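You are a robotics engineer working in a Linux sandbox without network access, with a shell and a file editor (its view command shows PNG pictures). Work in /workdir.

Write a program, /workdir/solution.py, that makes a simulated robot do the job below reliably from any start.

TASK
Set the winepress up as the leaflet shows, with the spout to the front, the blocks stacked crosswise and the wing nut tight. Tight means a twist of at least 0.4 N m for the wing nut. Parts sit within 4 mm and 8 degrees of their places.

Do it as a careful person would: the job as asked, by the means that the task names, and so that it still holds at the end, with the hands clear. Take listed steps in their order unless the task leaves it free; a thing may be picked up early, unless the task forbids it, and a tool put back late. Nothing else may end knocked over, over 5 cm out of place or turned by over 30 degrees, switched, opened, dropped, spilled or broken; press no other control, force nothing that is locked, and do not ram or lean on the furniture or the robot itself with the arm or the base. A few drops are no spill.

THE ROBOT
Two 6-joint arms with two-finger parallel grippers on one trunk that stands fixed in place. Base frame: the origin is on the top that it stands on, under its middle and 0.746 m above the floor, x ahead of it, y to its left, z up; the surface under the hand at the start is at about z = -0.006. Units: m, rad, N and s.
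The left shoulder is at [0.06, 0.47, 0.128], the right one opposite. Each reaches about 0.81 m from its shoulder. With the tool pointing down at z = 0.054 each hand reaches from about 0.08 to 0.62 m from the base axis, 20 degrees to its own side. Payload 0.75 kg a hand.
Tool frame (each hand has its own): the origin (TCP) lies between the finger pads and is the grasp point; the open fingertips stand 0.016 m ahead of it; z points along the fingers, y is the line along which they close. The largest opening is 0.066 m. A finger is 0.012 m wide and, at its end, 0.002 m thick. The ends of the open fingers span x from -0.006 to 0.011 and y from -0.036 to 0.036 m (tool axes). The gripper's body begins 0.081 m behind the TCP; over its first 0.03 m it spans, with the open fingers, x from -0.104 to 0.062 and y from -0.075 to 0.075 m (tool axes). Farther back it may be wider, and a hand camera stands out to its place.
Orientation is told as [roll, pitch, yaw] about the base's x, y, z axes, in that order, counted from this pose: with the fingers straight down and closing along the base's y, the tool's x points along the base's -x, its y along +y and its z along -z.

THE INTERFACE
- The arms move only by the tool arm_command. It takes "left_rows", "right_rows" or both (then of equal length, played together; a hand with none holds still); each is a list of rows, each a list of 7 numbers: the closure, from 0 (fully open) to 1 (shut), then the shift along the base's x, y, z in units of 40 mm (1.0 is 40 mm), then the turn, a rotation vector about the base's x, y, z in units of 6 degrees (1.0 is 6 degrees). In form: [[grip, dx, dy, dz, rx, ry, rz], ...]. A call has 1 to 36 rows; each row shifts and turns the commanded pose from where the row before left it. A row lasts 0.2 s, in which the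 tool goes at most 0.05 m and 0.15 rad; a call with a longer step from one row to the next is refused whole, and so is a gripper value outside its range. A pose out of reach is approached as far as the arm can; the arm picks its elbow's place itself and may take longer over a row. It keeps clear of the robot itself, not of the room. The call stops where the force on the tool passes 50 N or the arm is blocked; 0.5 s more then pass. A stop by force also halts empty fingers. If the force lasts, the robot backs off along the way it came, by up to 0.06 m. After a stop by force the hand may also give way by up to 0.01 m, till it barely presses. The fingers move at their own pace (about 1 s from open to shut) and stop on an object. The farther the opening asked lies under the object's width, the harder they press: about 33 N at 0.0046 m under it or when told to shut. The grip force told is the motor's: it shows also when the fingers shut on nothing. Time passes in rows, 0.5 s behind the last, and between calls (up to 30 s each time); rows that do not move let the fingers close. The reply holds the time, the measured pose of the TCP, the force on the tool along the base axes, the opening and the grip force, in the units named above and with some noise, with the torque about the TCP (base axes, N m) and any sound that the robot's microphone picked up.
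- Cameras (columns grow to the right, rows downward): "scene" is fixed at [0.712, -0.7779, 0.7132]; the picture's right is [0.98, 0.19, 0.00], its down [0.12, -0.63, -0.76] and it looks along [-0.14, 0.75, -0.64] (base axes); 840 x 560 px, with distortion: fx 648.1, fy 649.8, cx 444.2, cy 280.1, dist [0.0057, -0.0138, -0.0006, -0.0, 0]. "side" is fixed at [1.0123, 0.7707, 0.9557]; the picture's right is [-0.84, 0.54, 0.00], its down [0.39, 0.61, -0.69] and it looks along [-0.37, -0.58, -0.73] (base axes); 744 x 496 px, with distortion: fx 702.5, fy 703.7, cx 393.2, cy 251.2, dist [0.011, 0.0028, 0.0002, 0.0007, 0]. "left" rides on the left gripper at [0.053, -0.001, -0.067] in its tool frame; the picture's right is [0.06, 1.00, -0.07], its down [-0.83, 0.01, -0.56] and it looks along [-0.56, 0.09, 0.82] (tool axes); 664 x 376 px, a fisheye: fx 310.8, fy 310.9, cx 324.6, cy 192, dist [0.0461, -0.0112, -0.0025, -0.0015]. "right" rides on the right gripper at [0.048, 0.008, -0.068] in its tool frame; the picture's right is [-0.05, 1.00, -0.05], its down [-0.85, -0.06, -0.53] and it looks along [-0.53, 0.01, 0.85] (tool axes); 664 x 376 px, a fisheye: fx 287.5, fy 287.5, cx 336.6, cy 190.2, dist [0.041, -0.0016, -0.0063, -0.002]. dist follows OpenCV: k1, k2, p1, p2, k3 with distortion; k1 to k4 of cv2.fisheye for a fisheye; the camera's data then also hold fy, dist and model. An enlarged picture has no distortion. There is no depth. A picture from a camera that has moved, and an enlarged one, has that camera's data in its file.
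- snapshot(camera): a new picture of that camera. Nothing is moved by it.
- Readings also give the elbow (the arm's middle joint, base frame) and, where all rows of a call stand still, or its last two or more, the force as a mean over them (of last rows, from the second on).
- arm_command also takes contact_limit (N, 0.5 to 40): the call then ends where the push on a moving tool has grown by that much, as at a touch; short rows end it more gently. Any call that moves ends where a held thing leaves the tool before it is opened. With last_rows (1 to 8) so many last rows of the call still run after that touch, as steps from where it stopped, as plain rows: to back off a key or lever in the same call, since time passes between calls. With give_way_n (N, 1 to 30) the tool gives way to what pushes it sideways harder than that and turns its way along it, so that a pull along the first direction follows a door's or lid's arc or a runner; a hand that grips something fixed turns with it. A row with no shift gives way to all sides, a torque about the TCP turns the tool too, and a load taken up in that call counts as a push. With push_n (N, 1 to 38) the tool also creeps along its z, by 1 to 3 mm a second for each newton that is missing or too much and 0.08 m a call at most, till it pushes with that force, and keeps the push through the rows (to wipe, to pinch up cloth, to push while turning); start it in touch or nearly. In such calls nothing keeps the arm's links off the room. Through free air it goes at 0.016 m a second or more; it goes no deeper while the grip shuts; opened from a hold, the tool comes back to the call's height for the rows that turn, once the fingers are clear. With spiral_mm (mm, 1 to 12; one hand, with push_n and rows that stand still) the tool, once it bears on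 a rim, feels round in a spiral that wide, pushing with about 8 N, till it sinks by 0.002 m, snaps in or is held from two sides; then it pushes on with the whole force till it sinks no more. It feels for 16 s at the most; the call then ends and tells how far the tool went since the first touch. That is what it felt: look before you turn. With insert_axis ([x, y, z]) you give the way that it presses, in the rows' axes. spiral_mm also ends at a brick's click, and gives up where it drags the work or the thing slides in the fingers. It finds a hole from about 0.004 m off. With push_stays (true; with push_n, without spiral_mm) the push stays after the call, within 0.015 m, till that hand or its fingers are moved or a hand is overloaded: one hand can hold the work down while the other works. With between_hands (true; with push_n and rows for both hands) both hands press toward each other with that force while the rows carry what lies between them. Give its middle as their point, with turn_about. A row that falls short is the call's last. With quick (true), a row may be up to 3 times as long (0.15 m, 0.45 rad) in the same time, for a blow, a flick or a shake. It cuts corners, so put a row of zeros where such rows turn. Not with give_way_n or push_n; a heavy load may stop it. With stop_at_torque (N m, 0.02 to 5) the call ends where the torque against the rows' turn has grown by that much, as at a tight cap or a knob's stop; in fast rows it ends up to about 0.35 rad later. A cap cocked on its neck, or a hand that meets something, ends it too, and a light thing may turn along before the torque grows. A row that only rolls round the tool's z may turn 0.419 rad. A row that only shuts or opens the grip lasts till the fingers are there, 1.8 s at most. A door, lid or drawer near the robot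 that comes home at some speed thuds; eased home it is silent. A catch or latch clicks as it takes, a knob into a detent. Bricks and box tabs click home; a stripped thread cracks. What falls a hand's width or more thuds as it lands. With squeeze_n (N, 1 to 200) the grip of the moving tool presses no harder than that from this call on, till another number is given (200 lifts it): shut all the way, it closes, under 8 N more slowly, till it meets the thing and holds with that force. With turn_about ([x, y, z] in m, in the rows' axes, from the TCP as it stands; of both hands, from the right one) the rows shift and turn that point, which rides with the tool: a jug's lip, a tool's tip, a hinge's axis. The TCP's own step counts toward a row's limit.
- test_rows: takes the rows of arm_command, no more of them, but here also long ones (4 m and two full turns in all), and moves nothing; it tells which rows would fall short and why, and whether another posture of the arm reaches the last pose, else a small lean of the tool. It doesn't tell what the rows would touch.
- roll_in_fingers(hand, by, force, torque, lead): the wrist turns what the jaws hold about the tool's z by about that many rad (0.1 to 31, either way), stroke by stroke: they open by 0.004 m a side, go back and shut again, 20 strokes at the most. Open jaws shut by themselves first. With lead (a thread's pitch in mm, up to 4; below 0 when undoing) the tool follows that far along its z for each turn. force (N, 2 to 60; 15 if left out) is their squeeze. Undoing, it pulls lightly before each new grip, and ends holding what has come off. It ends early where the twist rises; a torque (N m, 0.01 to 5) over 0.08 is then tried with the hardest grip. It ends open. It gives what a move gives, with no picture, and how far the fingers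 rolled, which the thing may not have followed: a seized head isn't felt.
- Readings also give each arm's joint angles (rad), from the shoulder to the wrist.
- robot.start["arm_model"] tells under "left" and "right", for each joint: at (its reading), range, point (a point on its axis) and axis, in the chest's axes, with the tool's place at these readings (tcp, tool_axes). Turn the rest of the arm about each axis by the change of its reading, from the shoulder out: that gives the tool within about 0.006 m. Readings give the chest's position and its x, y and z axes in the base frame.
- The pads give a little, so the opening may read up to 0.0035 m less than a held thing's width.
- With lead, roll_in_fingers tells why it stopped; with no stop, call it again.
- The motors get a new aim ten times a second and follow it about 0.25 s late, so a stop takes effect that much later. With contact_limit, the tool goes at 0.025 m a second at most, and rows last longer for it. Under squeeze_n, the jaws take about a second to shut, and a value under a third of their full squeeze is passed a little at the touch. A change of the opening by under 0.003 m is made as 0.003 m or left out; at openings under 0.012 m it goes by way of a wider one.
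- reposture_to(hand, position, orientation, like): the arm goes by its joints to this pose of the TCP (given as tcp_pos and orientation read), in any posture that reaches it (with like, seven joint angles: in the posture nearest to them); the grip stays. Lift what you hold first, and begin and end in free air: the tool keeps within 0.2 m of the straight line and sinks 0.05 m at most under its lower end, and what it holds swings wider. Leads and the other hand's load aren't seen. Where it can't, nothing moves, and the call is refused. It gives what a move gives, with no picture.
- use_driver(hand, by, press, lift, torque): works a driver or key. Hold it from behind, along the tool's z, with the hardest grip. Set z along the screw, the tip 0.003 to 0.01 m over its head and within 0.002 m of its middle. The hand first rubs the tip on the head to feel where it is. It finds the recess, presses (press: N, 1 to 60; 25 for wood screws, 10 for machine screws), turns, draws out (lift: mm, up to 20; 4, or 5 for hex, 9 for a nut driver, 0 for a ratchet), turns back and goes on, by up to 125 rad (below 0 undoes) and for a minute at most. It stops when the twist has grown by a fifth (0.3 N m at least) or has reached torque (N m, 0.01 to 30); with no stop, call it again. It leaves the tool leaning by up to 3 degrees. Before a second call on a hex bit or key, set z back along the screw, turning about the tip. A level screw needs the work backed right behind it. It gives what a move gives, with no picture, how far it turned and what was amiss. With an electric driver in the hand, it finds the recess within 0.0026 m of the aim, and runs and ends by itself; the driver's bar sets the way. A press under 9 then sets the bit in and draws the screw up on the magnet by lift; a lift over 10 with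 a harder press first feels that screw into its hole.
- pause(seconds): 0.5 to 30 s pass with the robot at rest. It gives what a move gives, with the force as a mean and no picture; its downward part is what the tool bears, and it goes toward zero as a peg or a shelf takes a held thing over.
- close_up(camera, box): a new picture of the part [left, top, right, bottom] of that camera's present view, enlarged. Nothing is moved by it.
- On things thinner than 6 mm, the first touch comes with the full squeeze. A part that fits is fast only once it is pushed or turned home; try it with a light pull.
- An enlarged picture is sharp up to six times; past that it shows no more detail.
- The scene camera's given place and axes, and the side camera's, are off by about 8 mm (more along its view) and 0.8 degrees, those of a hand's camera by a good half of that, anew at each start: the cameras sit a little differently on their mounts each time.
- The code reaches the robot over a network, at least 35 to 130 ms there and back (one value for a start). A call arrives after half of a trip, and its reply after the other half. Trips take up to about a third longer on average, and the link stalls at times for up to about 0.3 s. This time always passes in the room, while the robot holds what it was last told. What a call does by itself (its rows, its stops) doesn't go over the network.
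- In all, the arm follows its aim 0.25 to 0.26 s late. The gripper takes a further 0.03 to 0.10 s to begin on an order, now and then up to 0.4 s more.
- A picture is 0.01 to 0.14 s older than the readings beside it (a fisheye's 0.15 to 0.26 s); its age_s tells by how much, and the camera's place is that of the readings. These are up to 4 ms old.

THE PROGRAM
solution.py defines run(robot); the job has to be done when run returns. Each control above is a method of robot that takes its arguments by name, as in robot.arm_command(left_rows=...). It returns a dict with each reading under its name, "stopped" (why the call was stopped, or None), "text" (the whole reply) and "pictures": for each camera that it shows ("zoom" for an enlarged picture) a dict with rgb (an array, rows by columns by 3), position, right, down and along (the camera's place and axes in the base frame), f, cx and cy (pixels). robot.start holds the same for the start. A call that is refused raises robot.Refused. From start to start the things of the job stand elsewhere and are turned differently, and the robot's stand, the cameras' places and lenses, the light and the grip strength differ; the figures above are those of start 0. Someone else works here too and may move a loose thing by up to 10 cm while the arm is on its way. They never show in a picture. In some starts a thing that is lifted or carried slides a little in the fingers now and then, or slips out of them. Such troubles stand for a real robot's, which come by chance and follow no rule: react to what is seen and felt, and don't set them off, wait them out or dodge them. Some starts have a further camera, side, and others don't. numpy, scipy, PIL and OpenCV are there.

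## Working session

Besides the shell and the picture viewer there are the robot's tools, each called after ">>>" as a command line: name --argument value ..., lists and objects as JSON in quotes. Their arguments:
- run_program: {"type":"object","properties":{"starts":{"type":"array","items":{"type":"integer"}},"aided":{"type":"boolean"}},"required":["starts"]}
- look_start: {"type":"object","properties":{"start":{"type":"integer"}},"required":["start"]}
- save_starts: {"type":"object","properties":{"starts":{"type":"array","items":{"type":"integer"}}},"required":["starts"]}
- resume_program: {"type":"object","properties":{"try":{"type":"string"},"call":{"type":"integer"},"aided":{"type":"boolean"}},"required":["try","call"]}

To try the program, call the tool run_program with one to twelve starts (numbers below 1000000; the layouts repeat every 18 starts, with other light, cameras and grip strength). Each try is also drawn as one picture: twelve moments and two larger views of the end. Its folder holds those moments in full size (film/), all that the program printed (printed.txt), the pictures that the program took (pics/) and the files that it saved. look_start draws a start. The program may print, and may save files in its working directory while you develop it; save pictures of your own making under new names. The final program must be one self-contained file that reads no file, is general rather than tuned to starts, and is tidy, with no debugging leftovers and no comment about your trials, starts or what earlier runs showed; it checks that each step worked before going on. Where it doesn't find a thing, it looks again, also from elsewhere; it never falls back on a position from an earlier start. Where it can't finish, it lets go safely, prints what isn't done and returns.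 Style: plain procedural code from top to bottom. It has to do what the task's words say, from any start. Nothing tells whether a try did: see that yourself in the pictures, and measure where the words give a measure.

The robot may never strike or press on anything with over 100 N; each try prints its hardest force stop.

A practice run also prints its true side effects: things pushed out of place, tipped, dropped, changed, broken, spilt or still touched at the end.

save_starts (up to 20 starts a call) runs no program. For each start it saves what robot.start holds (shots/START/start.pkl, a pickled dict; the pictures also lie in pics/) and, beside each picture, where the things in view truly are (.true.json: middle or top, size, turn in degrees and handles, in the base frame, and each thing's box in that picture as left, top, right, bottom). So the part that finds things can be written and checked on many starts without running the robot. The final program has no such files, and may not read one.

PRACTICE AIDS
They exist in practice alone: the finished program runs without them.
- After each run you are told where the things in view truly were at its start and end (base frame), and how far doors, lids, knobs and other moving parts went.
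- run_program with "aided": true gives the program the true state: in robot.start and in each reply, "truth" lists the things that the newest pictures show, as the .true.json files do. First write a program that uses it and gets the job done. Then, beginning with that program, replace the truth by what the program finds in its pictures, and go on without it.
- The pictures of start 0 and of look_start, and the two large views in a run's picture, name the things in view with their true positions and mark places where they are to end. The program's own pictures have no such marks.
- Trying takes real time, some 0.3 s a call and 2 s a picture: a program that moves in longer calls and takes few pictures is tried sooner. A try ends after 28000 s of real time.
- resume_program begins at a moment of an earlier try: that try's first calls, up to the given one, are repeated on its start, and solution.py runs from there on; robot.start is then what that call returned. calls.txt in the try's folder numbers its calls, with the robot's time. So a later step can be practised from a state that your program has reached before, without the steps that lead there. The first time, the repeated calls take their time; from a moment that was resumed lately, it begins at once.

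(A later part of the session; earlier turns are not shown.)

```bash
cd /workdir
cat > tmp/l.py <<'E'
import sys; sys.path.insert(0,'dev')
from base import *
np.set_printoptions(precision=2,suppress=True,linewidth=220)
L,E=pickle.load(open('runs/008_start18/log.pkl','rb'))
prev={}
for h,u0,u1,q0,q1,qd,t in L:
    p,R=fk(h,q1); w=p-HAND*R[:,2]-SH[h]; c=p-.11*R[:,2]-SH[h]; re=UP*np.sin(q1[1]+BEND); rw=np.hypot(*w[:2]); rc=np.hypot(*c[:2])
    print(h[0],f're {re:.2f} rw {rw:.2f} rc {rc:.2f}',*[f'| du {1e3*(u1-u0)[j]:5.0f} dq {1e3*(q1-q0)[j]:5.0f} d {1e3*(u1-u0-q1+q0)[j]:4.0f} t {t[j]:5.1f}' for j in (1,2)])
E
python3 tmp/l.py | sed -n '1,30p;52,90p'
```

```text
r re 0.08 rw 0.38 rc 0.38 | du  -246 dq  -225 d  -20 t  -2.7 | du   455 dq   443 d   13 t   1.6
r re 0.19 rw 0.48 rc 0.48 | du   435 dq   402 d   32 t   2.0 | du  -319 dq  -294 d  -25 t  -1.9
r re 0.20 rw 0.48 rc 0.48 | du    43 dq    42 d    1 t   1.7 | du   100 dq    81 d   18 t   1.3
r re 0.20 rw 0.48 rc 0.48 | du    -1 dq     1 d   -1 t   1.9 | du     6 dq     5 d    1 t   1.5
r re 0.21 rw 0.48 rc 0.48 | du    51 dq    44 d    7 t   1.6 | du    58 dq    71 d  -13 t   1.4
r re 0.21 rw 0.48 rc 0.48 | du     5 dq     6 d   -1 t   1.9 | du   -13 dq    -0 d  -12 t  -1.1
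r re 0.21 rw 0.48 rc 0.48 | du    -1 dq     0 d   -2 t   2.0 | du   -12 dq   -10 d   -2 t  -1.6
r re 0.19 rw 0.48 rc 0.48 | du  -103 dq   -56 d  -47 t  -4.4 | du   -94 dq  -101 d    7 t  -2.4
r re 0.19 rw 0.48 rc 0.48 | du   -16 dq   -14 d   -2 t  -4.4 | du    12 dq    -4 d   16 t  -0.2
r re 0.19 rw 0.48 rc 0.48 | du    -2 dq    -1 d   -0 t  -4.2 | du    11 dq     8 d    3 t   1.1
r re 0.20 rw 0.48 rc 0.48 | du   101 dq    49 d   52 t   1.3 | du    93 dq   108 d  -14 t   1.2
r re 0.19 rw 0.48 rc 0.48 | du   -84 dq   -45 d  -40 t  -3.5 | du  -106 dq   -97 d   -9 t  -2.1
r re 0.19 rw 0.48 rc 0.48 | du   -34 dq   -25 d   -9 t  -3.3 | du   -98 dq  -110 d   12 t  -1.9
r re 0.09 rw 0.35 rc 0.40 | du  -352 dq  -367 d   15 t  -2.8 | du   725 dq   721 d    5 t   1.6
r re 0.11 rw 0.35 rc 0.40 | du   127 dq    86 d   42 t   1.4 | du    73 dq    83 d  -11 t   1.5
r re 0.12 rw 0.35 rc 0.40 | du    23 dq    25 d   -2 t   1.7 | du   -12 dq    -0 d  -12 t  -1.7
r re 0.12 rw 0.35 rc 0.40 | du   -34 dq    -0 d  -34 t  -2.7 | du   -10 dq   -10 d    0 t  -1.8
r re 0.14 rw 0.35 rc 0.40 | du   123 dq    86 d   37 t   1.9 | du    47 dq    36 d   10 t   1.5
r re 0.14 rw 0.35 rc 0.40 | du     3 dq     6 d   -3 t   1.6 | du    -1 dq     0 d   -2 t   0.2
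r re 0.14 rw 0.35 rc 0.40 | du   -34 dq    -1 d  -33 t  -2.2 | du   -11 dq     1 d  -12 t  -0.6
r re 0.11 rw 0.35 rc 0.40 | du  -130 dq  -116 d  -14 t  -3.5 | du   -60 dq   -63 d    3 t  -2.3
r re 0.11 rw 0.35 rc 0.40 | du   -14 dq   -16 d    2 t  -3.5 | du    12 dq     4 d    8 t   0.5
r re 0.14 rw 0.35 rc 0.40 | du   161 dq   116 d   45 t   1.0 | du    57 dq    67 d  -10 t   1.3
r re 0.11 rw 0.35 rc 0.40 | du  -150 dq  -115 d  -35 t  -3.1 | du   -68 dq   -64 d   -4 t  -2.2
r re 0.09 rw 0.35 rc 0.40 | du   -70 dq   -67 d   -3 t  -2.8 | du   -64 dq   -66 d    2 t  -2.1
r re 0.04 rw 0.29 rc 0.35 | du  -156 dq  -159 d    3 t  -2.3 | du   297 dq   280 d   16 t   1.8
r re 0.07 rw 0.29 rc 0.35 | du   154 dq    86 d   68 t   1.4 | du    74 dq    64 d   10 t   1.5
r re 0.07 rw 0.29 rc 0.35 | du    37 dq     7 d   29 t   1.1 | du    10 dq     2 d    8 t   1.2
r re 0.07 rw 0.29 rc 0.35 | du    29 dq     3 d   26 t   1.2 | du     8 dq     1 d    7 t   1.4
r re 0.11 rw 0.29 rc 0.35 | du   143 dq   135 d    8 t   1.5 | du    40 dq    41 d   -1 t   1.4
l re 0.13 rw 0.41 rc 0.42 | du   -54 dq   -49 d   -5 t  -2.9 | du   -73 dq   -73 d    0 t  -2.1
l re 0.08 rw 0.35 rc 0.41 | du  -173 dq  -174 d    1 t  -2.7 | du   255 dq   232 d   24 t   1.8
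l re 0.10 rw 0.35 rc 0.41 | du   110 dq    75 d   36 t   1.8 | du    97 dq    99 d   -1 t   1.9
l re 0.10 rw 0.35 rc 0.41 | du     3 dq     4 d   -1 t   1.5 | du    -1 dq     1 d   -2 t   1.2
l re 0.12 rw 0.35 rc 0.41 | du    79 dq    74 d    5 t   2.3 | du    51 dq    53 d   -2 t   1.9
l re 0.10 rw 0.35 rc 0.40 | du  -142 dq   -85 d  -57 t  -5.6 | du   -95 dq   -72 d  -23 t  -3.8
l re 0.09 rw 0.35 rc 0.41 | du   -23 dq   -19 d   -4 t  -5.5 | du   -17 dq   -23 d    7 t  -3.6
l re 0.09 rw 0.35 rc 0.41 | du    -4 dq    -5 d    1 t  -5.6 | du    12 dq     0 d   12 t  -1.3
l re 0.11 rw 0.35 rc 0.40 | du   142 dq    87 d   55 t   0.2 | du    85 dq    97 d  -12 t   0.7
l re 0.09 rw 0.35 rc 0.41 | du  -121 dq   -94 d  -28 t  -2.8 | du   -90 dq   -91 d    1 t  -2.2
l re 0.07 rw 0.35 rc 0.41 | du   -55 dq   -51 d   -4 t  -2.9 | du   -75 dq   -76 d    1 t  -2.4
l re 0.06 rw 0.36 rc 0.35 | du   -58 dq   -54 d   -4 t  -2.7 | du  -272 dq  -294 d   22 t  -2.3
r re 0.19 rw 0.47 rc 0.53 | du   514 dq   523 d  -10 t   2.1 | du  -266 dq  -258 d   -8 t  -1.9
r re 0.22 rw 0.47 rc 0.53 | du   117 dq   112 d    5 t   1.9 | du   103 dq    96 d    7 t   1.6
r re 0.22 rw 0.47 rc 0.53 | du   -34 dq     1 d  -35 t  -3.2 | du    -1 dq    -0 d   -0 t   0.5
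r re 0.22 rw 0.47 rc 0.53 | du   -11 dq    -1 d  -10 t  -4.2 | du    -0 dq    -1 d    1 t  -0.2
r re 0.22 rw 0.47 rc 0.53 | du    -3 dq    -2 d   -0 t  -3.6 | du   -25 dq   -16 d   -9 t  -1.3
r re 0.22 rw 0.47 rc 0.53 | du    41 dq    -0 d   42 t   1.7 | du   -14 dq    -3 d  -11 t  -1.8
r re 0.22 rw 0.48 rc 0.54 | du    16 dq     9 d    7 t   3.7 | du   -23 dq   -20 d   -3 t  -1.6
r re 0.22 rw 0.48 rc 0.54 | du    15 dq    12 d    3 t   4.9 | du   -18 dq   -25 d    7 t  -1.1
r re 0.22 rw 0.48 rc 0.55 | du    12 dq     8 d    4 t   4.9 | du   -16 dq   -16 d    0 t  -0.6
r re 0.22 rw 0.49 rc 0.55 | du    13 dq     9 d    4 t   5.2 | du   -16 dq   -16 d   -0 t  -0.3
r re 0.22 rw 0.47 rc 0.53 | du   -78 dq   -24 d  -55 t  -4.2 | du   102 dq    93 d    9 t   1.1
r re 0.19 rw 0.47 rc 0.53 | du  -159 dq  -143 d  -16 t  -3.9 | du  -134 dq  -142 d    8 t  -2.3
```

```bash
cd /workdir && cat > tmp/l.py <<'E'
import sys; sys.path.insert(0,'dev')
from base import *
np.set_printoptions(precision=1,suppress=True,linewidth=220,sign=' ',floatmode='fixed')
L,E=pickle.load(open('runs/008_start18/log.pkl','rb'))
st=pickle.load(open('shots/18/start.pkl','rb')); C={h:pose(st,h) for h in SH}
for h,u0,u1,q0,q1,qd,t in L[:46]:
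    a,A=fk(h,u0); b,B=fk(h,u1); C[h]=(C[h][0]+b-a,B@A.T@C[h][1]); u=ik(h,*C[h],q1)
    print(h[0],'u-q',' '.join(f'{x:5.0f}' for x in (u-q1)*1e3),' tau',' '.join(f'{x:5.2f}' for x in t),' dq',' '.join(f'{x:5.0f}' for x in (q1-q0)*1e3))
E
python3 tmp/l.py
```

```text
r u-q     2   -20    13    -3   -13    -2  tau -0.21 -2.72  1.58  0.09 -0.39 -0.04  dq  -466  -225   443    63  -244  -437
r u-q     7    21   -25   -12     4     9  tau  0.28  1.95 -1.93  0.07 -0.40  0.02  dq   279   402  -294    -2   -97    27
r u-q     7    20    -4   -15    -8    14  tau  0.12  1.66  1.30 -0.10 -0.37 -0.05  dq     4    42    81    -4  -132    -0
r u-q     5    18    -3    -8    -7    14  tau  0.17  1.87  1.50 -0.09 -0.38  0.02  dq     2     1     5    -9    -8     4
r u-q     3    24   -15   -11     2    10  tau -0.09  1.65  1.43  0.11 -0.42  0.02  dq    -2    44    71     8  -116     5
r u-q     4    23   -27   -17    13    12  tau  0.20  1.95 -1.14 -0.01  0.26 -0.04  dq    -1     6    -0     2    -1    -9
r u-q     4    22   -30   -11    15    15  tau -0.03  1.96 -1.57 -0.10  0.41  0.02  dq     1     0   -10   -10     9     3
r u-q     4   -23   -25   -11    10     5  tau -0.13 -4.38 -2.41  0.05  0.46  0.04  dq    -0   -56  -101     7   168   -13
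r u-q     4   -24    -9   -12    -1    12  tau -0.05 -4.44 -0.19 -0.11 -0.30  0.05  dq    -0   -14    -4     0     5    -0
r u-q     4   -25    -6   -12    -0    10  tau -0.00 -4.21  1.05 -0.11 -0.32  0.05  dq     0    -1     8    -1    -9     7
r u-q     4    23   -14   -14     1     6  tau -0.04  1.32  1.15  0.01 -0.36 -0.01  dq    -0    49   108     1  -161    -0
r u-q     5   -17   -25    -8    13     6  tau  0.17 -3.51 -2.09 -0.08  0.42  0.01  dq    -0   -45   -97    -9   152    -2
r u-q     6   -24   -17    -5     6     9  tau  0.13 -3.32 -1.89  0.11  0.36  0.06  dq     0   -25  -110     5   137    -4
r u-q     7   -11    -2   -22     3    28  tau  0.35 -2.82  1.58 -0.07 -0.43 -0.06  dq   197  -367   721  -750  -822   703
r u-q     5    28    -9   -13     9    24  tau  0.11  1.36  1.49 -0.08 -0.37 -0.05  dq     3    86    83  -202  -110   247
r u-q     4    25   -21   -12    15    23  tau -0.14  1.68 -1.74  0.09  0.36  0.09  dq    -3    25    -0    10    -0    -6
r u-q     5    -8   -20   -15    13    23  tau -0.13 -2.67 -1.80  0.03  0.29  0.02  dq    -0    -0   -10     2     6     1
r u-q     6    28   -10    -8     8    17  tau -0.34  1.86  1.53 -0.11 -0.38 -0.11  dq    -0    86    36  -211   -62   239
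r u-q     6    25   -11    -7     2    13  tau  0.21  1.60  0.22  0.10 -0.33  0.08  dq     1     6     0    -0     2    -2
r u-q     6    -8   -23     6     7     6  tau  0.33 -2.25 -0.65 -0.13 -0.35 -0.11  dq     0    -1     1   -14   -10     5
r u-q     7   -17   -17   -13    10    15  tau  0.25 -3.47 -2.28 -0.03  0.50 -0.06  dq     2  -116   -63   304   121  -339
r u-q     5   -15    -9   -14    11    17  tau -0.18 -3.51  0.52  0.01 -0.06 -0.03  dq     0   -16     4    -3    -7    -4
r u-q     5    27   -16    -3    18     9  tau  0.05  1.04  1.34 -0.15 -0.26 -0.13  dq    -1   116    67  -284  -105   327
r u-q     4   -11   -19   -20    12    26  tau -0.06 -3.06 -2.16  0.09 -0.01  0.08  dq    -3  -115   -64   305   101  -338
r u-q     6   -13   -16   -17    13    25  tau  0.11 -2.78 -2.05  0.06  0.33  0.03  dq    -2   -67   -66   120    89  -156
r u-q    10   -11     7  -166   -24   172  tau -0.55 -2.31  1.85  0.08 -0.44  0.08  dq  -328  -159   280   867  -457 -1302
r u-q    11    58    16  -143   -66   156  tau  0.47  1.42  1.45  0.06 -0.44  0.06  dq     5    86    64   142  -148  -149
r u-q     9    88    22  -333   -99   347  tau  0.20  1.06  1.17  0.04 -0.46  0.04  dq     4     7     2   -53   -10    57
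r u-q     2   117    27  -180  -128   190  tau  0.67  1.22  1.42 -0.00 -0.45 -0.00  dq     3     3     1  -275    -6   278
r u-q     2   139     5   -40  -132    49  tau -0.31  1.52  1.44 -0.05 -0.40 -0.05  dq    -4   135    41   -24  -170    22
r u-q     1   137     1   -79  -131    87  tau  0.28  1.44  0.48  0.06 -0.43  0.05  dq     0    10     2    65   -12   -64
r u-q     1   100    -2   -77  -132    83  tau -0.58 -2.65 -1.73 -0.10 -0.20 -0.10  dq    -1    -1    -3   -15    -1    16
r u-q     2    74    25  -183  -134   196  tau  0.35 -3.11 -2.25 -0.06  0.39 -0.05  dq     2  -165   -56   -58   240    64
r u-q     1    72    28  -353  -143   360  tau -0.32 -3.26 -2.22  0.08 -0.28  0.08  dq     1    -3    -2   106     1  -102
r u-q    -3   262    54  -148  -312   143  tau  0.23  0.86  0.96  0.06 -0.50  0.06  dq     2    26    14    33   -45   -29
r u-q    -1   212    66  -267  -313   272  tau -0.56 -2.58 -1.97  0.04  0.38  0.04  dq    -6   -30   -14   168    45  -182
r u-q     3   169   108  -322  -315   324  tau  0.44 -2.56 -2.01 -0.02  0.37 -0.03  dq    -1   -82   -65  -105   148   115
r u-q    -6    59   215    22  -273   -16  tau -0.28  1.73 -1.98  0.08  0.35  0.00  dq  -404    37  -512   -23  1256   220
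l u-q     2   -24     9   -11    -9     4  tau -0.14 -2.96  1.40 -0.08 -0.35 -0.08  dq -1133   -13   179     3  -162 -1140
l u-q    -1     9    -5     4    -3     6  tau  0.27  1.50  0.86 -0.11 -0.35  0.03  dq   184   213   127  -855  -299  2082
l u-q    -4     9     2    -1    -9     9  tau -0.50  1.71  1.53 -0.07 -0.35  0.02  dq    -3    67    74   -35  -108   121
l u-q    -5   -25    -2     8    -3     6  tau -0.44 -3.14  1.41  0.04 -0.39  0.04  dq    -1    -0    10   -10   -12     7
l u-q    -5   -25   -14    13     3    -0  tau -0.65 -2.78 -0.72  0.05  0.31  0.01  dq    -2   -12    -0     4    -0     0
l u-q    -3    12    -5     6    -2     4  tau -0.12  1.38  1.67 -0.08 -0.37 -0.02  dq    -1    64    46   -38   -67    99
l u-q    -0    10   -17     8     5    -2  tau  0.25  1.73 -1.00 -0.16  0.37 -0.10  dq     1     7     0    -5    -1     0
l u-q     1   -24   -16     6     3     2  tau  0.76 -3.03 -2.24  0.06  0.32  0.00  dq     0     1    -7     6     5    -6
```

```bash
cd /workdir && cat > dev/e6.py <<'E'
def run(robot):
    init(robot); h='right'; L=[]
    def do(tag,rr):
        r=rows(h,[[0,*a] for a in rr]); L.append((tag,rr,{k:v for k,v in r.items() if k.startswith(h) or k=='time'}))
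    swing(h,[.42,-.45,.24],tool(0,0)); swing(h,[.7,-.47,.2],tool(0,45)); z=[0]*6
    do('0',[z]*3)
    for k in range(2): do('tiny',[[0,.004,0,0,0,0]]*36)
    for k in range(2): do('tiny',[[0,-.024,0,0,0,0]]*6)
    for ax in range(3):
        for k in range(3):
            for sg in (-1,1):
                a=list(z); a[ax]=sg*.4; do('big%d'%ax,[a]*3); do('rest',[z]*3)
    for ax in range(3):
        for sg in (-1,1):
            for k in range(10 if ax<2 else 16):
                a=list(z); a[ax]=sg*(.02 if ax<2 else .06); do('small%d'%ax,[a,z,z])
    pickle.dump(L,open('L.pkl','wb'))
E
cat dev/base.py dev/srv.py dev/e6.py > solution.py
```

```text
(no output)
```

>>> run_program --starts '[18,1]'

```text
start 18: the program ran to its end; ended at 159 s after 115 calls; force stops 0; side effects: none; picture: runs/010_start18/film.png
truly, at the start (base frame, m): winepress stand middle [0.538, -0.009, 0.104], turned 5.0 degrees; juice pan middle [0.444, -0.222, 0.018], turned 35.0 degrees; pulp basket middle [0.449, 0.2, 0.04], turned -92.0 degrees; half moon board middle [0.401, -0.367, 0.019], turned 171.0 degrees; half moon board middle [0.49, -0.36, 0.019], turned 34.0 degrees; press block middle [0.582, 0.139, 0.014], turned 179.0 degrees; press block middle [0.57, 0.207, 0.014], turned -11.0 degrees; press block middle [0.596, 0.249, 0.014], turned -4.0 degrees; press block middle [0.591, 0.343, 0.014], turned 160.0 degrees; pressure plate middle [0.563, 0.424, 0.012], turned 142.0 degrees; wing nut middle [0.608, -0.147, 0.021], turned -43.0 degrees; yellow t-shirt middle [0.456, 0.736, 0.026], its own corners (two of the hem, then the upper outer ends) [[0.535, 0.738, -0.005], [0.462, 0.732, -0.005], [0.41, 0.836, -0.005], [0.508, 0.657, -0.005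]], the middle of its top edge [0.373, 0.761, -0.001], 21% lying open; winepress leaflet middle [0.221, 0.088, 0.126], turned 84.0 degrees; winepress work board middle [0.508, -0.005, -0.001], turned 88.0 degrees
truly, at the end (base frame, m): winepress stand middle [0.538, -0.009, 0.104], turned 5.0 degrees; juice pan middle [0.444, -0.222, 0.018], turned 35.0 degrees; pulp basket middle [0.449, 0.2, 0.04], turned -92.0 degrees; half moon board middle [0.401, -0.367, 0.019], turned 171.0 degrees; half moon board middle [0.49, -0.36, 0.019], turned 34.0 degrees; press block middle [0.582, 0.139, 0.014], turned 179.0 degrees; press block middle [0.57, 0.207, 0.014], turned -11.0 degrees; press block middle [0.596, 0.249, 0.014], turned -4.0 degrees; press block middle [0.591, 0.343, 0.014], turned 160.0 degrees; pressure plate middle [0.563, 0.424, 0.012], turned 142.0 degrees; wing nut middle [0.608, -0.147, 0.021], turned -43.0 degrees; yellow t-shirt middle [0.456, 0.736, 0.026], its own corners (two of the hem, then the upper outer ends) [[0.535, 0.738, -0.005], [0.462, 0.732, -0.005], [0.41, 0.836, -0.005], [0.508, 0.657, -0.005]], the middle of its top edge [0.373, 0.761, -0.001], 21% lying open

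start 1: the program ran to its end; ended at 164 s after 115 calls; force stops 0; side effects: none; picture: runs/010_start1/film.png
truly, at the start (base frame, m): winepress stand middle [0.458, 0.004, 0.111], turned 95.0 degrees; juice pan middle [0.473, -0.166, 0.023], turned -61.0 degrees; pulp basket middle [0.432, 0.199, 0.046], turned -62.0 degrees; half moon board middle [0.451, -0.407, 0.019], turned -4.0 degrees; half moon board middle [0.533, -0.329, 0.024], turned 44.0 degrees; press block middle [0.576, 0.19, 0.02], turned -166.0 degrees; press block middle [0.548, 0.223, 0.02], turned 14.0 degrees; press block middle [0.538, 0.297, 0.02], turned 13.0 degrees; press block middle [0.555, 0.365, 0.02], turned 23.0 degrees; pressure plate middle [0.379, 0.353, 0.021], turned 72.0 degrees; wing nut middle [0.6, -0.121, 0.026], turned 135.0 degrees; winepress leaflet middle [0.21, -0.077, 0.132], turned 98.0 degrees; winepress work board middle [0.505, 0.026, 0.005], turned 93.0 degrees
truly, at the end (base frame, m): winepress stand middle [0.458, 0.004, 0.111], turned 95.0 degrees; juice pan middle [0.473, -0.166, 0.023], turned -61.0 degrees; pulp basket middle [0.432, 0.199, 0.046], turned -62.0 degrees; half moon board middle [0.451, -0.407, 0.019], turned -4.0 degrees; half moon board middle [0.533, -0.329, 0.024], turned 44.0 degrees; press block middle [0.576, 0.19, 0.02], turned -166.0 degrees; press block middle [0.548, 0.223, 0.02], turned 14.0 degrees; press block middle [0.538, 0.297, 0.02], turned 13.0 degrees; press block middle [0.555, 0.365, 0.02], turned 23.0 degrees; pressure plate middle [0.379, 0.353, 0.021], turned 72.0 degrees; wing nut middle [0.6, -0.121, 0.026], turned 135.0 degrees; winepress leaflet middle [0.21, -0.077, 0.132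], turned 98.0 degrees; winepress work board middle [0.505, 0.026, 0.005], turned 93.0 degrees
```

```bash
cd /workdir && cat > tmp/l.py <<'E'
import sys,glob; sys.path.insert(0,'dev')
from base import *
import cv2
ims=[]
for f in sorted(glob.glob('runs/010*/L.pkl')):
    L=pickle.load(open(f,'rb')); h='right'; C=pose(L[0][2],h); D=[]
    for tag,rr,r in L:
        for a in rr: C=(C[0]+.04*np.array(a[:3]),C[1])
        p,R=pose(r,h); q=ik(h,p,R); u=ik(h,*C); t=tau(r,h); D.append(np.r_[u-q,t,q,C[0]-p])
        if '18' in f and not tag.startswith('small1'): print(tag[:6].ljust(6),*[f'{x:6.1f}' for x in (p-pose(L[0][2],h)[0])*1e3],'|',*[f'{x:4.0f}' for x in (u-q)[[0,1,2,4]]*1e3],'|',*[f'{x:5.1f}' for x in t[[0,1,2,4]]])
    D=np.array(D); row=[]
    for j in range(6):
        im=np.full((250,250,3),255,np.uint8); x=D[:,j]; y=D[:,6+j]; P=np.c_[125+(x-x.mean())*4000,125-y/np.abs(y).max()*110].astype(np.int32)
        cv2.polylines(im,[P],False,(200,200,200))
        for p in P: cv2.circle(im,tuple(map(int,p)),2,(0,0,200),-1)
        cv2.putText(im,f'{j} max {np.abs(y).max():.2f}',(2,12),0,.4,(0,0,0)); im[0]=0; im[:,0]=0; row.append(im)
    ims.append(np.hstack(row))
cv2.imwrite('tmp/a.png',np.vstack(ims))
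E
python3 tmp/l.py
```

```text
0         0.0    0.0    0.0 |    0    0    0    0 |   0.1   2.1  -1.8  -0.4
tiny      0.9    5.8   -0.1 |   -1   -2    2    4 |   0.4   1.6  -1.4  -0.2
tiny      0.7   12.0    0.3 |   -2   -1    2    3 |   0.3   1.8  -0.8  -0.4
tiny      0.9    9.1    0.1 |   -7   -2    2    3 |  -0.5   1.6  -0.7  -0.4
tiny      0.9    2.7    0.2 |   -6   -2    2    3 |  -0.3   1.8  -0.5  -0.3
big0    -43.1    2.9  -15.8 |   -6  -37   14    0 |  -0.0  -3.1   1.6  -0.4
rest    -44.0    3.1  -16.6 |   -7  -35    9    1 |  -0.5  -3.6   1.4  -0.4
big0      0.1    2.4   -0.1 |   -4    3   -8   11 |  -0.3   1.7  -1.9   0.3
rest      0.7    2.2    0.3 |   -4    1   -5   12 |   0.0   2.0  -1.8   0.4
big0    -42.6    2.5  -15.8 |   -6  -39   17   -2 |  -0.7  -3.5   1.6  -0.4
rest    -43.7    2.4  -16.6 |   -6  -36   11    1 |  -0.1  -3.6   1.5  -0.4
big0      0.9    1.7    0.7 |   -3    1   -3   10 |   0.2   2.5  -1.4   0.3
rest      1.6    1.4    0.8 |   -3   -2    2    8 |   0.2   2.0  -1.2   0.1
big0    -42.4    2.2  -16.5 |   -6  -39   16    1 |  -0.4  -3.4   1.5  -0.4
rest    -43.0    2.2  -17.2 |   -6  -39   13    1 |  -0.2  -3.6   1.4  -0.4
big0      1.1    1.7    0.9 |   -4    0   -1    9 |   0.0   2.0  -1.8   0.4
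rest      1.5    1.6    0.9 |   -3   -1    2    8 |   0.1   2.1  -1.8   0.4
big1      1.1  -44.6    0.7 |   -8    1   -2    9 |   0.2   1.9  -1.8   0.3
rest      1.2  -44.4    0.8 |   -7    0   -1    8 |  -0.4   2.1  -1.7   0.4
big1      3.3    0.4   -2.8 |   -1  -14   13    2 |   0.7   0.3   1.1  -0.3
rest      3.3    0.9   -2.9 |   -3  -14   13    2 |   0.3   0.2   1.2  -0.3
big1      1.1  -45.7    0.0 |   -5   -1   -0    6 |  -0.5   1.9  -1.8   0.3
rest      1.3  -45.3    0.4 |   -5   -1   -1    8 |  -0.4   2.0  -1.7   0.4
big1      3.4    1.1   -2.5 |   -2  -14   14    1 |   0.4   0.5   1.6  -0.4
rest      3.3    1.3   -3.0 |   -3  -14   12    3 |   0.3   0.2   1.5  -0.4
big1      0.7  -44.9   -1.3 |   -7    1   -8   14 |  -0.7   2.1  -1.6   0.4
rest      0.8  -44.8   -0.8 |   -6    1   -6   12 |  -0.4   2.0  -1.7   0.4
big1      3.1    0.7   -4.0 |   -2  -14   11    3 |   0.3   0.1   1.5  -0.4
rest      3.0    0.7   -4.1 |   -2  -14   10    3 |   0.4  -0.0   1.5  -0.5
big2      1.5    0.6  -41.3 |   -2    6    6    3 |  -0.6   1.7   1.5  -0.4
rest      1.4    0.6  -42.1 |   -2    5    5    3 |   0.1   2.0   1.6  -0.4
big2      1.4    0.6  -17.5 |   -1  -23  -10   14 |   0.2  -1.7  -1.9   0.4
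rest      1.4    0.6  -17.0 |   -2  -23   -9   12 |   0.3  -1.7  -2.0   0.4
big2      1.5    0.8  -41.5 |   -3    6    6    3 |   0.0   2.0   1.6  -0.4
rest      1.3    0.8  -42.2 |   -3    6    4    4 |   0.1   2.0   1.6  -0.4
big2      2.1    1.4  -15.2 |   -3  -23   -5   12 |   0.5  -1.7  -2.0   0.3
rest      2.2    1.4  -14.7 |   -3  -23   -3   11 |   0.1  -1.2  -1.9   0.4
big2      1.5    1.3  -40.9 |   -4    6    8   -0 |  -0.5   2.0   1.6  -0.4
rest      1.8    1.5  -41.5 |   -4    4    9    1 |  -0.2   1.9   1.2  -0.4
big2      3.2    1.6  -13.6 |   -4  -25    4    8 |   0.2  -0.6  -1.6   0.3
rest      3.1    1.5  -13.6 |   -3  -25    3    8 |   0.2  -1.5  -1.7   0.4
small0    3.1    1.5  -13.6 |   -4  -28    8    6 |  -0.0  -1.8  -0.5  -0.1
small0    3.2    1.5  -13.6 |   -4  -32   14    4 |   0.3  -2.3   0.5  -0.2
small0    2.4    1.6  -14.7 |   -4  -34   16    0 |   0.0  -2.5   1.4  -0.4
small0    1.6    1.6  -16.9 |   -4  -37   16   -0 |   0.2  -3.0   1.3  -0.4
small0    1.1    1.3  -18.7 |   -3  -41   17   -1 |   0.2  -3.5   1.3  -0.4
small0   -0.1    1.5  -20.2 |   -4  -41   14   -1 |  -0.1  -3.7   1.2  -0.4
small0   -0.3    1.5  -20.3 |   -4  -44   18   -2 |  -0.1  -4.0   1.2  -0.4
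small0   -2.1    1.3  -20.7 |   -3  -40   10    2 |   0.0  -3.8   1.0  -0.2
small0   -2.1    1.3  -20.4 |   -3  -43   16   -1 |  -0.0  -3.9   1.0  -0.3
small0   -3.1    1.5  -19.9 |   -4  -42   16   -2 |  -0.1  -4.0   1.2  -0.4
small0   -3.1    1.5  -19.9 |   -4  -39   11    0 |   0.1  -3.2   0.2  -0.1
small0   -3.1    1.5  -19.9 |   -4  -36    6    2 |  -0.2  -3.3  -0.7  -0.1
small0   -2.9    1.6  -19.0 |   -4  -32    0    6 |  -0.0  -2.3  -2.0   0.2
small0   -2.3    1.5  -17.7 |   -4  -29   -1    8 |  -0.1  -2.2  -2.1   0.3
small0   -1.8    1.5  -15.5 |   -4  -24   -3   10 |   0.1  -1.7  -2.1   0.4
small0   -1.3    1.5  -15.0 |   -4  -22   -6   12 |  -0.0  -1.2  -2.0   0.4
small0   -0.3    1.4  -11.4 |   -3  -19    0    6 |   0.2  -0.6  -2.0   0.4
small0    0.6    1.5   -9.2 |   -4  -16   -1   10 |   0.1  -0.2  -2.0   0.3
small0    0.6    1.5   -9.2 |   -4  -13   -6   12 |   0.2   0.1  -1.9   0.4
small0    1.2    1.4   -6.6 |   -3   -9   -5   10 |   0.2   0.6  -1.8   0.4
small2    2.2    0.2   -3.0 |   -1   -8   12   -2 |   0.4   1.2  -0.4  -0.3
small2    2.7    0.9   -3.2 |   -2   -7   14   -1 |   0.5   0.9   1.5  -0.4
small2    3.1    0.9   -3.7 |   -2   -7   19   -4 |   0.3   1.4   1.6  -0.4
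small2    2.9    1.4   -6.6 |   -3   -5   14    2 |   0.4   1.3   1.5  -0.4
small2    2.8    1.6   -8.0 |   -4   -4   15   -1 |   0.2   1.6   1.5  -0.4
small2    2.2    1.1  -11.2 |   -3   -2    9    3 |  -0.0   1.6   1.5  -0.3
small2    2.6    1.3  -12.2 |   -4   -2   14   -0 |   0.1   1.7   1.6  -0.4
small2    2.8    1.2  -13.2 |   -4   -1   16   -1 |   0.0   2.0   1.6  -0.5
small2    3.2    1.3  -15.0 |   -4   -1   17   -1 |  -0.0   2.1   1.6  -0.4
small2    2.4    1.5  -18.1 |   -4    1   13    0 |  -0.1   1.9   1.5  -0.4
small2    2.1    1.2  -19.4 |   -4    2   13   -2 |   0.4   2.1   1.6  -0.4
small2    2.1    1.4  -21.6 |   -4    3   14   -3 |   0.1   2.1   1.5  -0.4
small2    2.3    1.4  -24.6 |   -4    3   11    2 |  -0.2   2.1   1.6  -0.4
small2    2.3    1.3  -26.7 |   -4    3   11    1 |  -0.3   2.0   1.6  -0.4
small2    2.3    1.2  -29.1 |   -4    2   14   -2 |  -0.2   2.1   1.6  -0.4
small2    1.9    1.5  -32.1 |   -4    3    9    1 |  -0.1   2.0   1.6  -0.4
small2    1.8    1.4  -32.6 |   -4    1    5    6 |  -0.1   2.0  -0.3   0.4
small2    1.0    1.6  -33.5 |   -4   -0   -2   10 |  -0.2   1.6  -1.3   0.4
small2    0.6    1.6  -33.3 |   -4   -2   -5   10 |   0.2   1.3  -1.9   0.4
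small2    1.0    1.6  -31.6 |   -4   -4   -4   11 |  -0.1   1.5  -1.7   0.4
small2    0.5    1.6  -32.0 |   -4   -6  -10   15 |   0.1   0.9  -1.4   0.4
small2    1.1    1.8  -28.7 |   -4   -7   -4   11 |   0.2   0.8  -2.0   0.4
small2    0.9    2.0  -27.7 |   -4   -9   -4    9 |  -0.1   0.5  -1.8   0.4
small2    0.6    1.9  -27.8 |   -4  -10   -9   13 |   0.1  -0.0  -1.8   0.4
small2    1.6    1.7  -23.8 |   -4  -12   -2   10 |   0.2   0.3  -1.5   0.4
small2    1.2    1.8  -23.3 |   -4  -13   -4    9 |   0.2  -0.1  -1.9   0.4
small2    0.9    1.7  -22.7 |   -3  -14   -7   10 |   0.0  -0.3  -1.9   0.4
small2    0.8    1.7  -21.9 |   -3  -15  -11   15 |   0.2  -0.6  -2.0   0.4
small2    0.9    1.8  -19.9 |   -4  -16  -10   13 |   0.3  -0.7  -1.9   0.4
small2    1.1    1.7  -17.3 |   -3  -17   -8   12 |   0.2  -0.8  -1.9   0.4
small2    1.5    1.6  -14.7 |   -3  -18   -5   10 |   0.2  -0.8  -1.9   0.4
small2    2.0    1.8  -11.2 |   -3  -19    0    6 |   0.1  -0.8  -2.0   0.4
```

View /workdir/tmp/a.png

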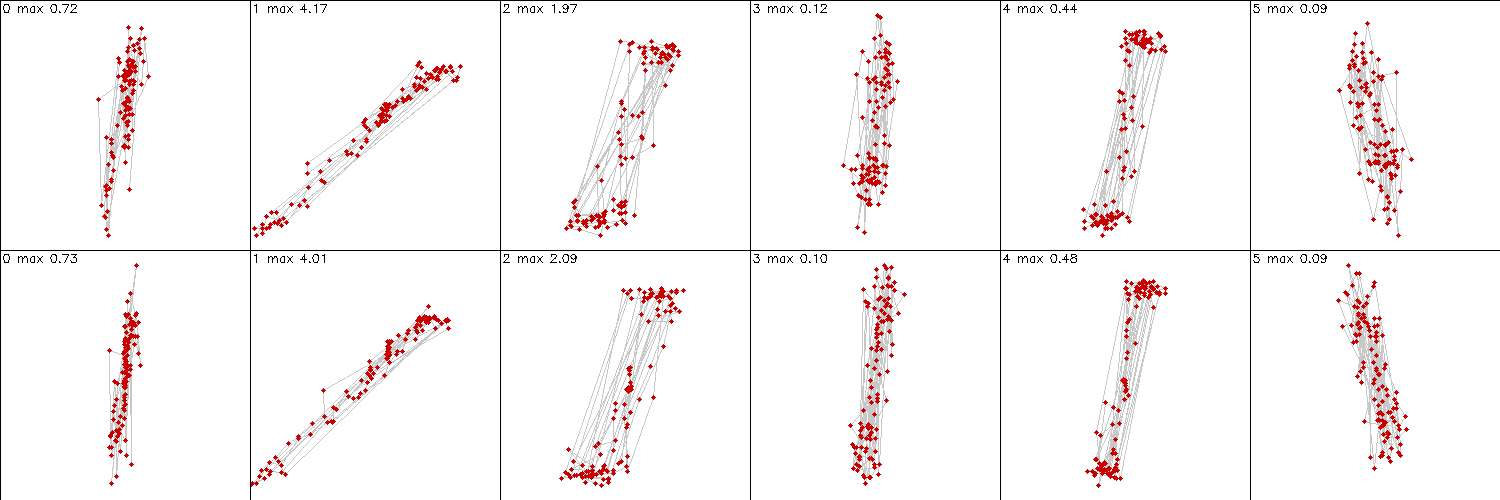

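```bash
cd /workdir
python3 - <<'E'
import json,pickle,numpy as np
for n in list(range(20))+[36,37,1008,1009]:
    T={}
    for c in ('scene','side'):
        for t in json.load(open(f'shots/{n}/pics/000_{c}.true.json'))['things']: T[t['name']]=t
    s=pickle.load(open(f'shots/{n}/start.pkl','rb')); b=T['winepress work board']; l=T['winepress leaflet']; st=T['winepress stand']
    print(n,b['centre'][:2],b['size'],b['yaw'],'|',l['centre'][:2],l['size'],l['yaw'],'|',st['centre'][:2],st['size'][2],'|',np.round(s['left_tcp_pos'],2),np.round(s['right_tcp_pos'],2),np.round(s['pictures']['scene']['position'],1),[k for k in T if not any(w in k for w in ('press','pan','basket','moon','nut'))])
E
```

```text
0 [0.508, -0.005] [0.831, 0.304, 0.011] 88.0 | [0.221, 0.088] [0.42, 0.193, 0.265] 84.0 | [0.538, -0.009] 0.199 | [0.32 0.73 0.23] [ 0.34 -0.1   0.24] [ 0.7 -0.8  0.7] ['yellow t-shirt']
1 [0.505, 0.026] [0.792, 0.296, 0.011] 93.0 | [0.21, -0.077] [0.42, 0.193, 0.265] 98.0 | [0.458, 0.004] 0.202 | [0.3  0.18 0.28] [ 0.33 -0.13  0.27] [0.7 0.8 0.7] []
2 [0.502, 0.067] [0.821, 0.317, 0.012] 92.0 | [0.202, 0.016] [0.42, 0.193, 0.265] 99.0 | [0.453, 0.081] 0.204 | [0.36 0.29 0.24] [ 0.34 -0.11  0.24] [0.7 1.4 0.5] []
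3 [0.463, -0.048] [0.797, 0.313, 0.012] 88.0 | [0.171, -0.053] [0.42, 0.193, 0.265] 87.0 | [0.456, -0.024] 0.214 | [0.34 0.11 0.24] [ 0.33 -0.13  0.24] [ 1.  -0.8  1.2] []
4 [0.506, 0.014] [0.789, 0.305, 0.012] 91.0 | [0.191, 0.059] [0.42, 0.193, 0.265] 94.0 | [0.512, -0.009] 0.209 | [0.33 0.13 0.24] [ 0.32 -0.15  0.24] [1.2 1.  1.4] []
5 [0.486, 0.003] [0.794, 0.297, 0.012] 96.0 | [0.195, -0.057] [0.42, 0.193, 0.265] 91.0 | [0.437, 0.007] 0.208 | [0.32 0.16 0.25] [ 0.33 -0.13  0.25] [ 0.8 -0.5  0.9] []
6 [0.492, 0.053] [0.787, 0.315, 0.011] 90.0 | [0.193, 0.149] [0.42, 0.193, 0.265] 92.0 | [0.452, 0.033] 0.213 | [0.32 0.16 0.29] [ 0.34 -0.09  0.25] [1.  0.9 1. ] []
7 [0.503, -0.041] [0.8, 0.311, 0.011] 87.0 | [0.206, -0.126] [0.42, 0.193, 0.265] 89.0 | [0.521, -0.056] 0.208 | [0.27 0.12 0.3 ] [ 0.31 -0.17  0.29] [ 0.8 -0.8  0.8] []
8 [0.484, -0.006] [0.822, 0.313, 0.012] 96.0 | [0.172, -0.042] [0.42, 0.193, 0.265] 98.0 | [0.452, -0.035] 0.21 | [0.31 0.18 0.24] [ 0.34 -0.7   0.23] [1.  0.7 0.7] []
9 [0.49, -0.044] [0.791, 0.318, 0.012] 95.0 | [0.206, -0.112] [0.42, 0.193, 0.265] 90.0 | [0.451, -0.058] 0.208 | [0.32 0.14 0.25] [ 0.32 -0.15  0.28] [ 0.9 -0.6  0.9] []
10 [0.513, 0.106] [0.808, 0.318, 0.011] 94.0 | [0.192, 0.053] [0.42, 0.193, 0.265] 88.0 | [0.474, 0.101] 0.211 | [0.35 0.23 0.25] [ 0.35 -0.05  0.25] [0.9 0.7 0.8] []
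11 [0.481, 0.038] [0.812, 0.316, 0.012] 88.0 | [0.186, -0.035] [0.42, 0.193, 0.265] 90.0 | [0.427, 0.027] 0.211 | [0.28 0.76 0.23] [ 0.35 -0.06  0.24] [ 0.9 -0.5  1. ] ['yellow t-shirt']
12 [0.526, -0.003] [0.807, 0.298, 0.012] 94.0 | [0.2, -0.045] [0.42, 0.193, 0.265] 89.0 | [0.554, -0.023] 0.205 | [0.31 0.18 0.28] [ 0.33 -0.14  0.24] [ 0.7 -0.5  1. ] []
13 [0.527, 0.033] [0.796, 0.319, 0.012] 85.0 | [0.228, 0.121] [0.42, 0.193, 0.265] 82.0 | [0.553, 0.061] 0.207 | [0.33 0.14 0.27] [ 0.4  -0.47  0.26] [ 0.9 -0.5  1. ] []
14 [0.477, 0.041] [0.796, 0.312, 0.011] 93.0 | [0.176, 0.041] [0.42, 0.193, 0.265] 94.0 | [0.541, 0.032] 0.204 | [0.3  0.18 0.28] [ 0.33 -0.12  0.26] [ 0.9 -0.6  0.8] []
15 [0.515, 0.05] [0.796, 0.307, 0.011] 98.0 | [0.193, 0.063] [0.42, 0.193, 0.265] 93.0 | [0.477, 0.055] 0.209 | [0.3  0.19 0.31] [ 0.37 -0.67  0.27] [1.  0.6 1. ] []
16 [0.496, -0.11] [0.828, 0.313, 0.012] 89.0 | [0.202, -0.098] [0.42, 0.193, 0.265] 94.0 | [0.448, -0.093] 0.205 | [0.35 0.06 0.24] [ 0.35 -0.24  0.25] [0.9 0.3 1. ] []
17 [0.503, 0.013] [0.834, 0.298, 0.012] 95.0 | [0.18, 0.015] [0.42, 0.193, 0.265] 97.0 | [0.567, 0.01] 0.213 | [0.3  0.19 0.3 ] [ 0.28 -0.09  0.28] [0.6 0.9 0.6] []
18 [0.508, -0.005] [0.831, 0.304, 0.011] 88.0 | [0.221, 0.088] [0.42, 0.193, 0.265] 84.0 | [0.538, -0.009] 0.199 | [0.32 0.73 0.26] [ 0.33 -0.13  0.24] [1.3 0.8 1.3] ['yellow t-shirt']
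19 [0.505, 0.026] [0.792, 0.296, 0.011] 93.0 | [0.21, -0.077] [0.42, 0.193, 0.265] 98.0 | [0.458, 0.004] 0.202 | [0.3  0.19 0.3 ] [ 0.34 -0.1   0.25] [0.6 0.9 0.5] []
36 [0.508, -0.005] [0.831, 0.304, 0.011] 88.0 | [0.221, 0.088] [0.42, 0.193, 0.265] 84.0 | [0.538, -0.009] 0.199 | [0.31 0.73 0.23] [ 0.27 -0.09  0.29] [ 1.  -0.4  1. ] ['yellow t-shirt']
37 [0.505, 0.026] [0.792, 0.296, 0.011] 93.0 | [0.21, -0.077] [0.42, 0.193, 0.265] 98.0 | [0.458, 0.004] 0.202 | [0.32 0.15 0.25] [ 0.34 -0.11  0.25] [0.7 1.2 0.4] []
1008 [0.508, -0.005] [0.831, 0.304, 0.011] 88.0 | [0.221, 0.088] [0.42, 0.193, 0.265] 84.0 | [0.538, -0.009] 0.199 | [0.3  0.19 0.28] [ 0.34 -0.11  0.24] [ 0.8 -0.7  1.2] []
1009 [0.505, 0.026] [0.792, 0.296, 0.011] 93.0 | [0.21, -0.077] [0.42, 0.193, 0.265] 98.0 | [0.458, 0.004] 0.202 | [0.32 0.15 0.25] [ 0.33 -0.12  0.25] [ 1.  -0.4  1. ] []
```

```bash
mkdir -p /workdir/src && cd /workdir && cat > src/a_geometry.py <<'E'
"""Sets the winepress up: pan, basket, half moons, crossed blocks, plate and a tight wing nut.

One Kalman filter holds the places of the things and cameras and the errors of the arms. It is fed by
fitting edge models of the things to the pictures. Poses are 4 x 4 matrices; units are m and rad.
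"""
import cv2
import numpy as np
from scipy.spatial import cKDTree
from scipy.spatial.transform import Rotation

X, Y, Z = np.eye(3)
DEG = np.pi / 180
HANDS = ("left", "right")


# ---------------------------------------------------------------- poses

def turn(vector):
    return Rotation.from_rotvec(vector).as_matrix()


def frame(place=(0, 0, 0), axes=np.eye(3)):
    place, axes = np.asarray(place, float), np.asarray(axes)
    pose = np.zeros(np.broadcast_shapes(place.shape[:-1], axes.shape[:-2]) + (4, 4))
    pose[..., :3, :3], pose[..., :3, 3], pose[..., 3, 3] = axes, place, 1
    return pose


def about(axis, angle):
    """The turn about a unit axis as a pose, for one angle or for many."""
    angle, cross = np.asarray(angle)[..., None, None], np.cross(np.eye(3), axis)
    return frame(axes=np.eye(3) + np.sin(angle) * cross + (1 - np.cos(angle)) * (cross @ cross))


def inverse(pose):
    return np.linalg.inv(pose)


def apply(pose, points):
    return points @ np.swapaxes(pose[..., :3, :3], -1, -2) + (pose[:3, 3] if pose.ndim == 2 else pose[..., None, :3, 3])


def nudged(pose, step):
    """The pose shifted, and turned about its own origin, by six numbers in its parent's axes."""
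    return frame(pose[..., :3, 3] + step[..., :3], turn(step[..., 3:]) @ pose[..., :3, :3])


def difference(pose, origin):
    return np.r_[pose[:3, 3] - origin[:3, 3], Rotation.from_matrix(pose[:3, :3] @ origin[:3, :3].T).as_rotvec()]


def raised(pose, height):
    return frame(Z * height) @ pose


def norm(vector):
    return np.linalg.norm(vector, axis=-1)


def unit(vector):
    return vector / np.maximum(norm(vector), 1e-12)[..., None]


def heading(pose):
    return np.arctan2(pose[1, 0], pose[0, 0])


def wrapped(angle, period=2 * np.pi):
    return (angle + period / 2) % period - period / 2


# ---------------------------------------------------------------- shapes, given in mm

def edge(start, end, face_a, face_b, spacing=2.0):
    """Samples of a straight edge: point, direction and the normals of the two faces that meet in it."""
    count = max(1, round(norm(end - start) / spacing))
    points = start + (np.arange(count)[:, None] + 0.5) / count * (end - start)
    return np.stack(np.broadcast_arrays(points, unit(end - start), face_a, face_b), 1)


def loft(low, high):
    """Edge samples and triangles of the solid between two polygons in space."""
    low, high = np.array(low, float), np.array(high, float)
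    if np.cross(low, np.roll(low, -1, 0)).sum(0) @ (high - low).sum(0) < 0:
        low, high = high, low
    low_next, high_next = np.roll(low, -1, 0), np.roll(high, -1, 0)
    sides = unit(np.cross(high_next - low, high - low_next))
    bottom, top = unit(np.cross(low_next, low).sum(0)), unit(np.cross(high, high_next).sum(0))
    edges, faces = [], []
    for i, (a, b, c, d) in enumerate(zip(low, low_next, high_next, high)):
        edges += [edge(a, b, sides[i], bottom), edge(d, c, sides[i], top), edge(a, d, sides[i - 1], sides[i])]
        faces += [[a, b, c], [a, c, d], [high.mean(0), d, c], [low.mean(0), b, a]]
    return np.concatenate(edges), np.array(faces)


def prism(outline, low, high):
    return loft([(*p, low) for p in outline], [(*p, high) for p in outline])


def box(x0, x1, y0, y1, z0, z1):
    return prism([(x0, y0), (x1, y0), (x1, y1), (x0, y1)], z0, z1)


def fin(outline, width, degrees):
    """An upright slab with a (radius, height) outline that points the given way."""
    return loft(*[apply(about(Z, degrees * DEG), np.array([(r, y, z) for r, z in outline])) for y in (-width / 2, width / 2)])


def swept(point, angles):
    return np.c_[point[0] * np.cos(angles), point[0] * np.sin(angles), np.full(len(angles), point[1])]


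def lathe(outline, gap=0.0):
    """A (radius, height) outline swept about z, but for a gap around -y."""
    outline = np.array(outline, float)
    following = np.roll(outline, -1, 0)
    along = unit(following - outline)
    outward = along[:, ::-1] * [1, -1]
    facets = np.linspace(gap, 2 * np.pi - gap, 49) - np.pi / 2
    middles = (facets[1:] + facets[:-1]) / 2
    edges, faces = [], []
    for i, (a, b) in enumerate(zip(outline, following)):
        ring_a, ring_b = swept(a, facets[::2]), swept(b, facets[::2])
        if a[0] > 0:
            angles = np.linspace(facets[0], facets[-1], max(16, round(np.pi * a[0])), endpoint=False)
            edges.append(np.stack([swept(a, angles), swept((1, 0), angles + np.pi / 2),
                                   swept(outward[i - 1], angles), swept(outward[i], angles)], 1))
            faces.append(np.stack([ring_a[:-1], ring_a[1:], ring_b[1:]], 1))
        if b[0] > 0:
            faces.append(np.stack([ring_a[:-1], ring_b[1:], ring_b[:-1]], 1))
        if a[0] > 0 and abs(outward[i, 0]) > 0.3:
            for point in np.linspace(a, b, 2 * max(1, round(norm(b - a) / 2)) + 1)[1::2]:
                edges.append(np.stack([swept(point, middles), swept(along[i], middles),
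                                       swept(outward[i], facets[:-1]), swept(outward[i], facets[1:])], 1))
    return np.concatenate(edges), np.concatenate(faces)


def shape(*pieces, size=(0, 0, 0), grain=0.002):
    """Edges to fit, faces that hide and skin points to keep clear of. size tells which factors scale its axes."""
    edges = np.concatenate([piece[0] for piece in pieces])
    faces = np.concatenate([piece[1] for piece in pieces]) / 1000
    areas = norm(np.cross(faces[:, 1] - faces[:, 0], faces[:, 2] - faces[:, 0])) / 2
    random = np.random.default_rng(0)
    chosen = random.choice(faces, int(areas.sum() / grain ** 2), p=areas / areas.sum())
    skin = np.einsum("ni,nij->nj", random.dirichlet((1, 1, 1), len(chosen)), chosen)
    return {"points": edges[:, 0] / 1000, "along": edges[:, 1], "face_a": edges[:, 2], "face_b": edges[:, 3],
            "sharp": (edges[:, 2] * edges[:, 3]).sum(1) < 0.8, "faces": faces, "skin": skin, "size": list(size)}


E
cat > tmp/g.py <<'E'
import sys; sys.path.insert(0,'dev')
from vis0 import *
import base
# rectify side views of the gripper into tool planes
ims=[]
for f,pl in (('s021',0),('s017',1),('s020',1)):
    c=load(glob.glob(f'runs/007*/{f}*.png')[0]); r=c['d']['r']; q=base.ik('right',*base.pose(r,'right'),base.joints(r,'right'))
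    p,R=base.fk('right',q+[0.0165,0.0009,-0.0038,-0.0569,0.0227,-0.0117]); T=inv(c['T'])@frame(p+[.003,.004,-.0011],R)
    k=3; a,z=np.meshgrid(np.arange(-125*k if pl==0 else -85*k,85*k)/k,np.arange(-250*k,30*k)/k); P=np.zeros(a.shape+(3,)); P[...,pl]=a; P[...,2]=z
    im=cv2.remap((255*(c['rgb'][...,::-1]/255)**.6).astype(np.uint8),project(c,app(T,P/1e3)).astype(np.float32),None,1)
    for v in range(-240,90,20):
        x=int((v-a[0,0])*k); y=int((v+250)*k)
        if 0<=x<im.shape[1]: im[::3,x]=(0,255,0); cv2.putText(im,str(v),(x,im.shape[0]-4),0,.4,(255,0,0))
        if y<im.shape[0]: im[y,::3]=(0,255,0); cv2.putText(im,str(v),(0,y),0,.4,(255,0,0))
    ims.append(im)
cv2.imwrite('tmp/a.png',np.hstack(ims))
E
python3 tmp/g.py
```

```text
(no output)
```

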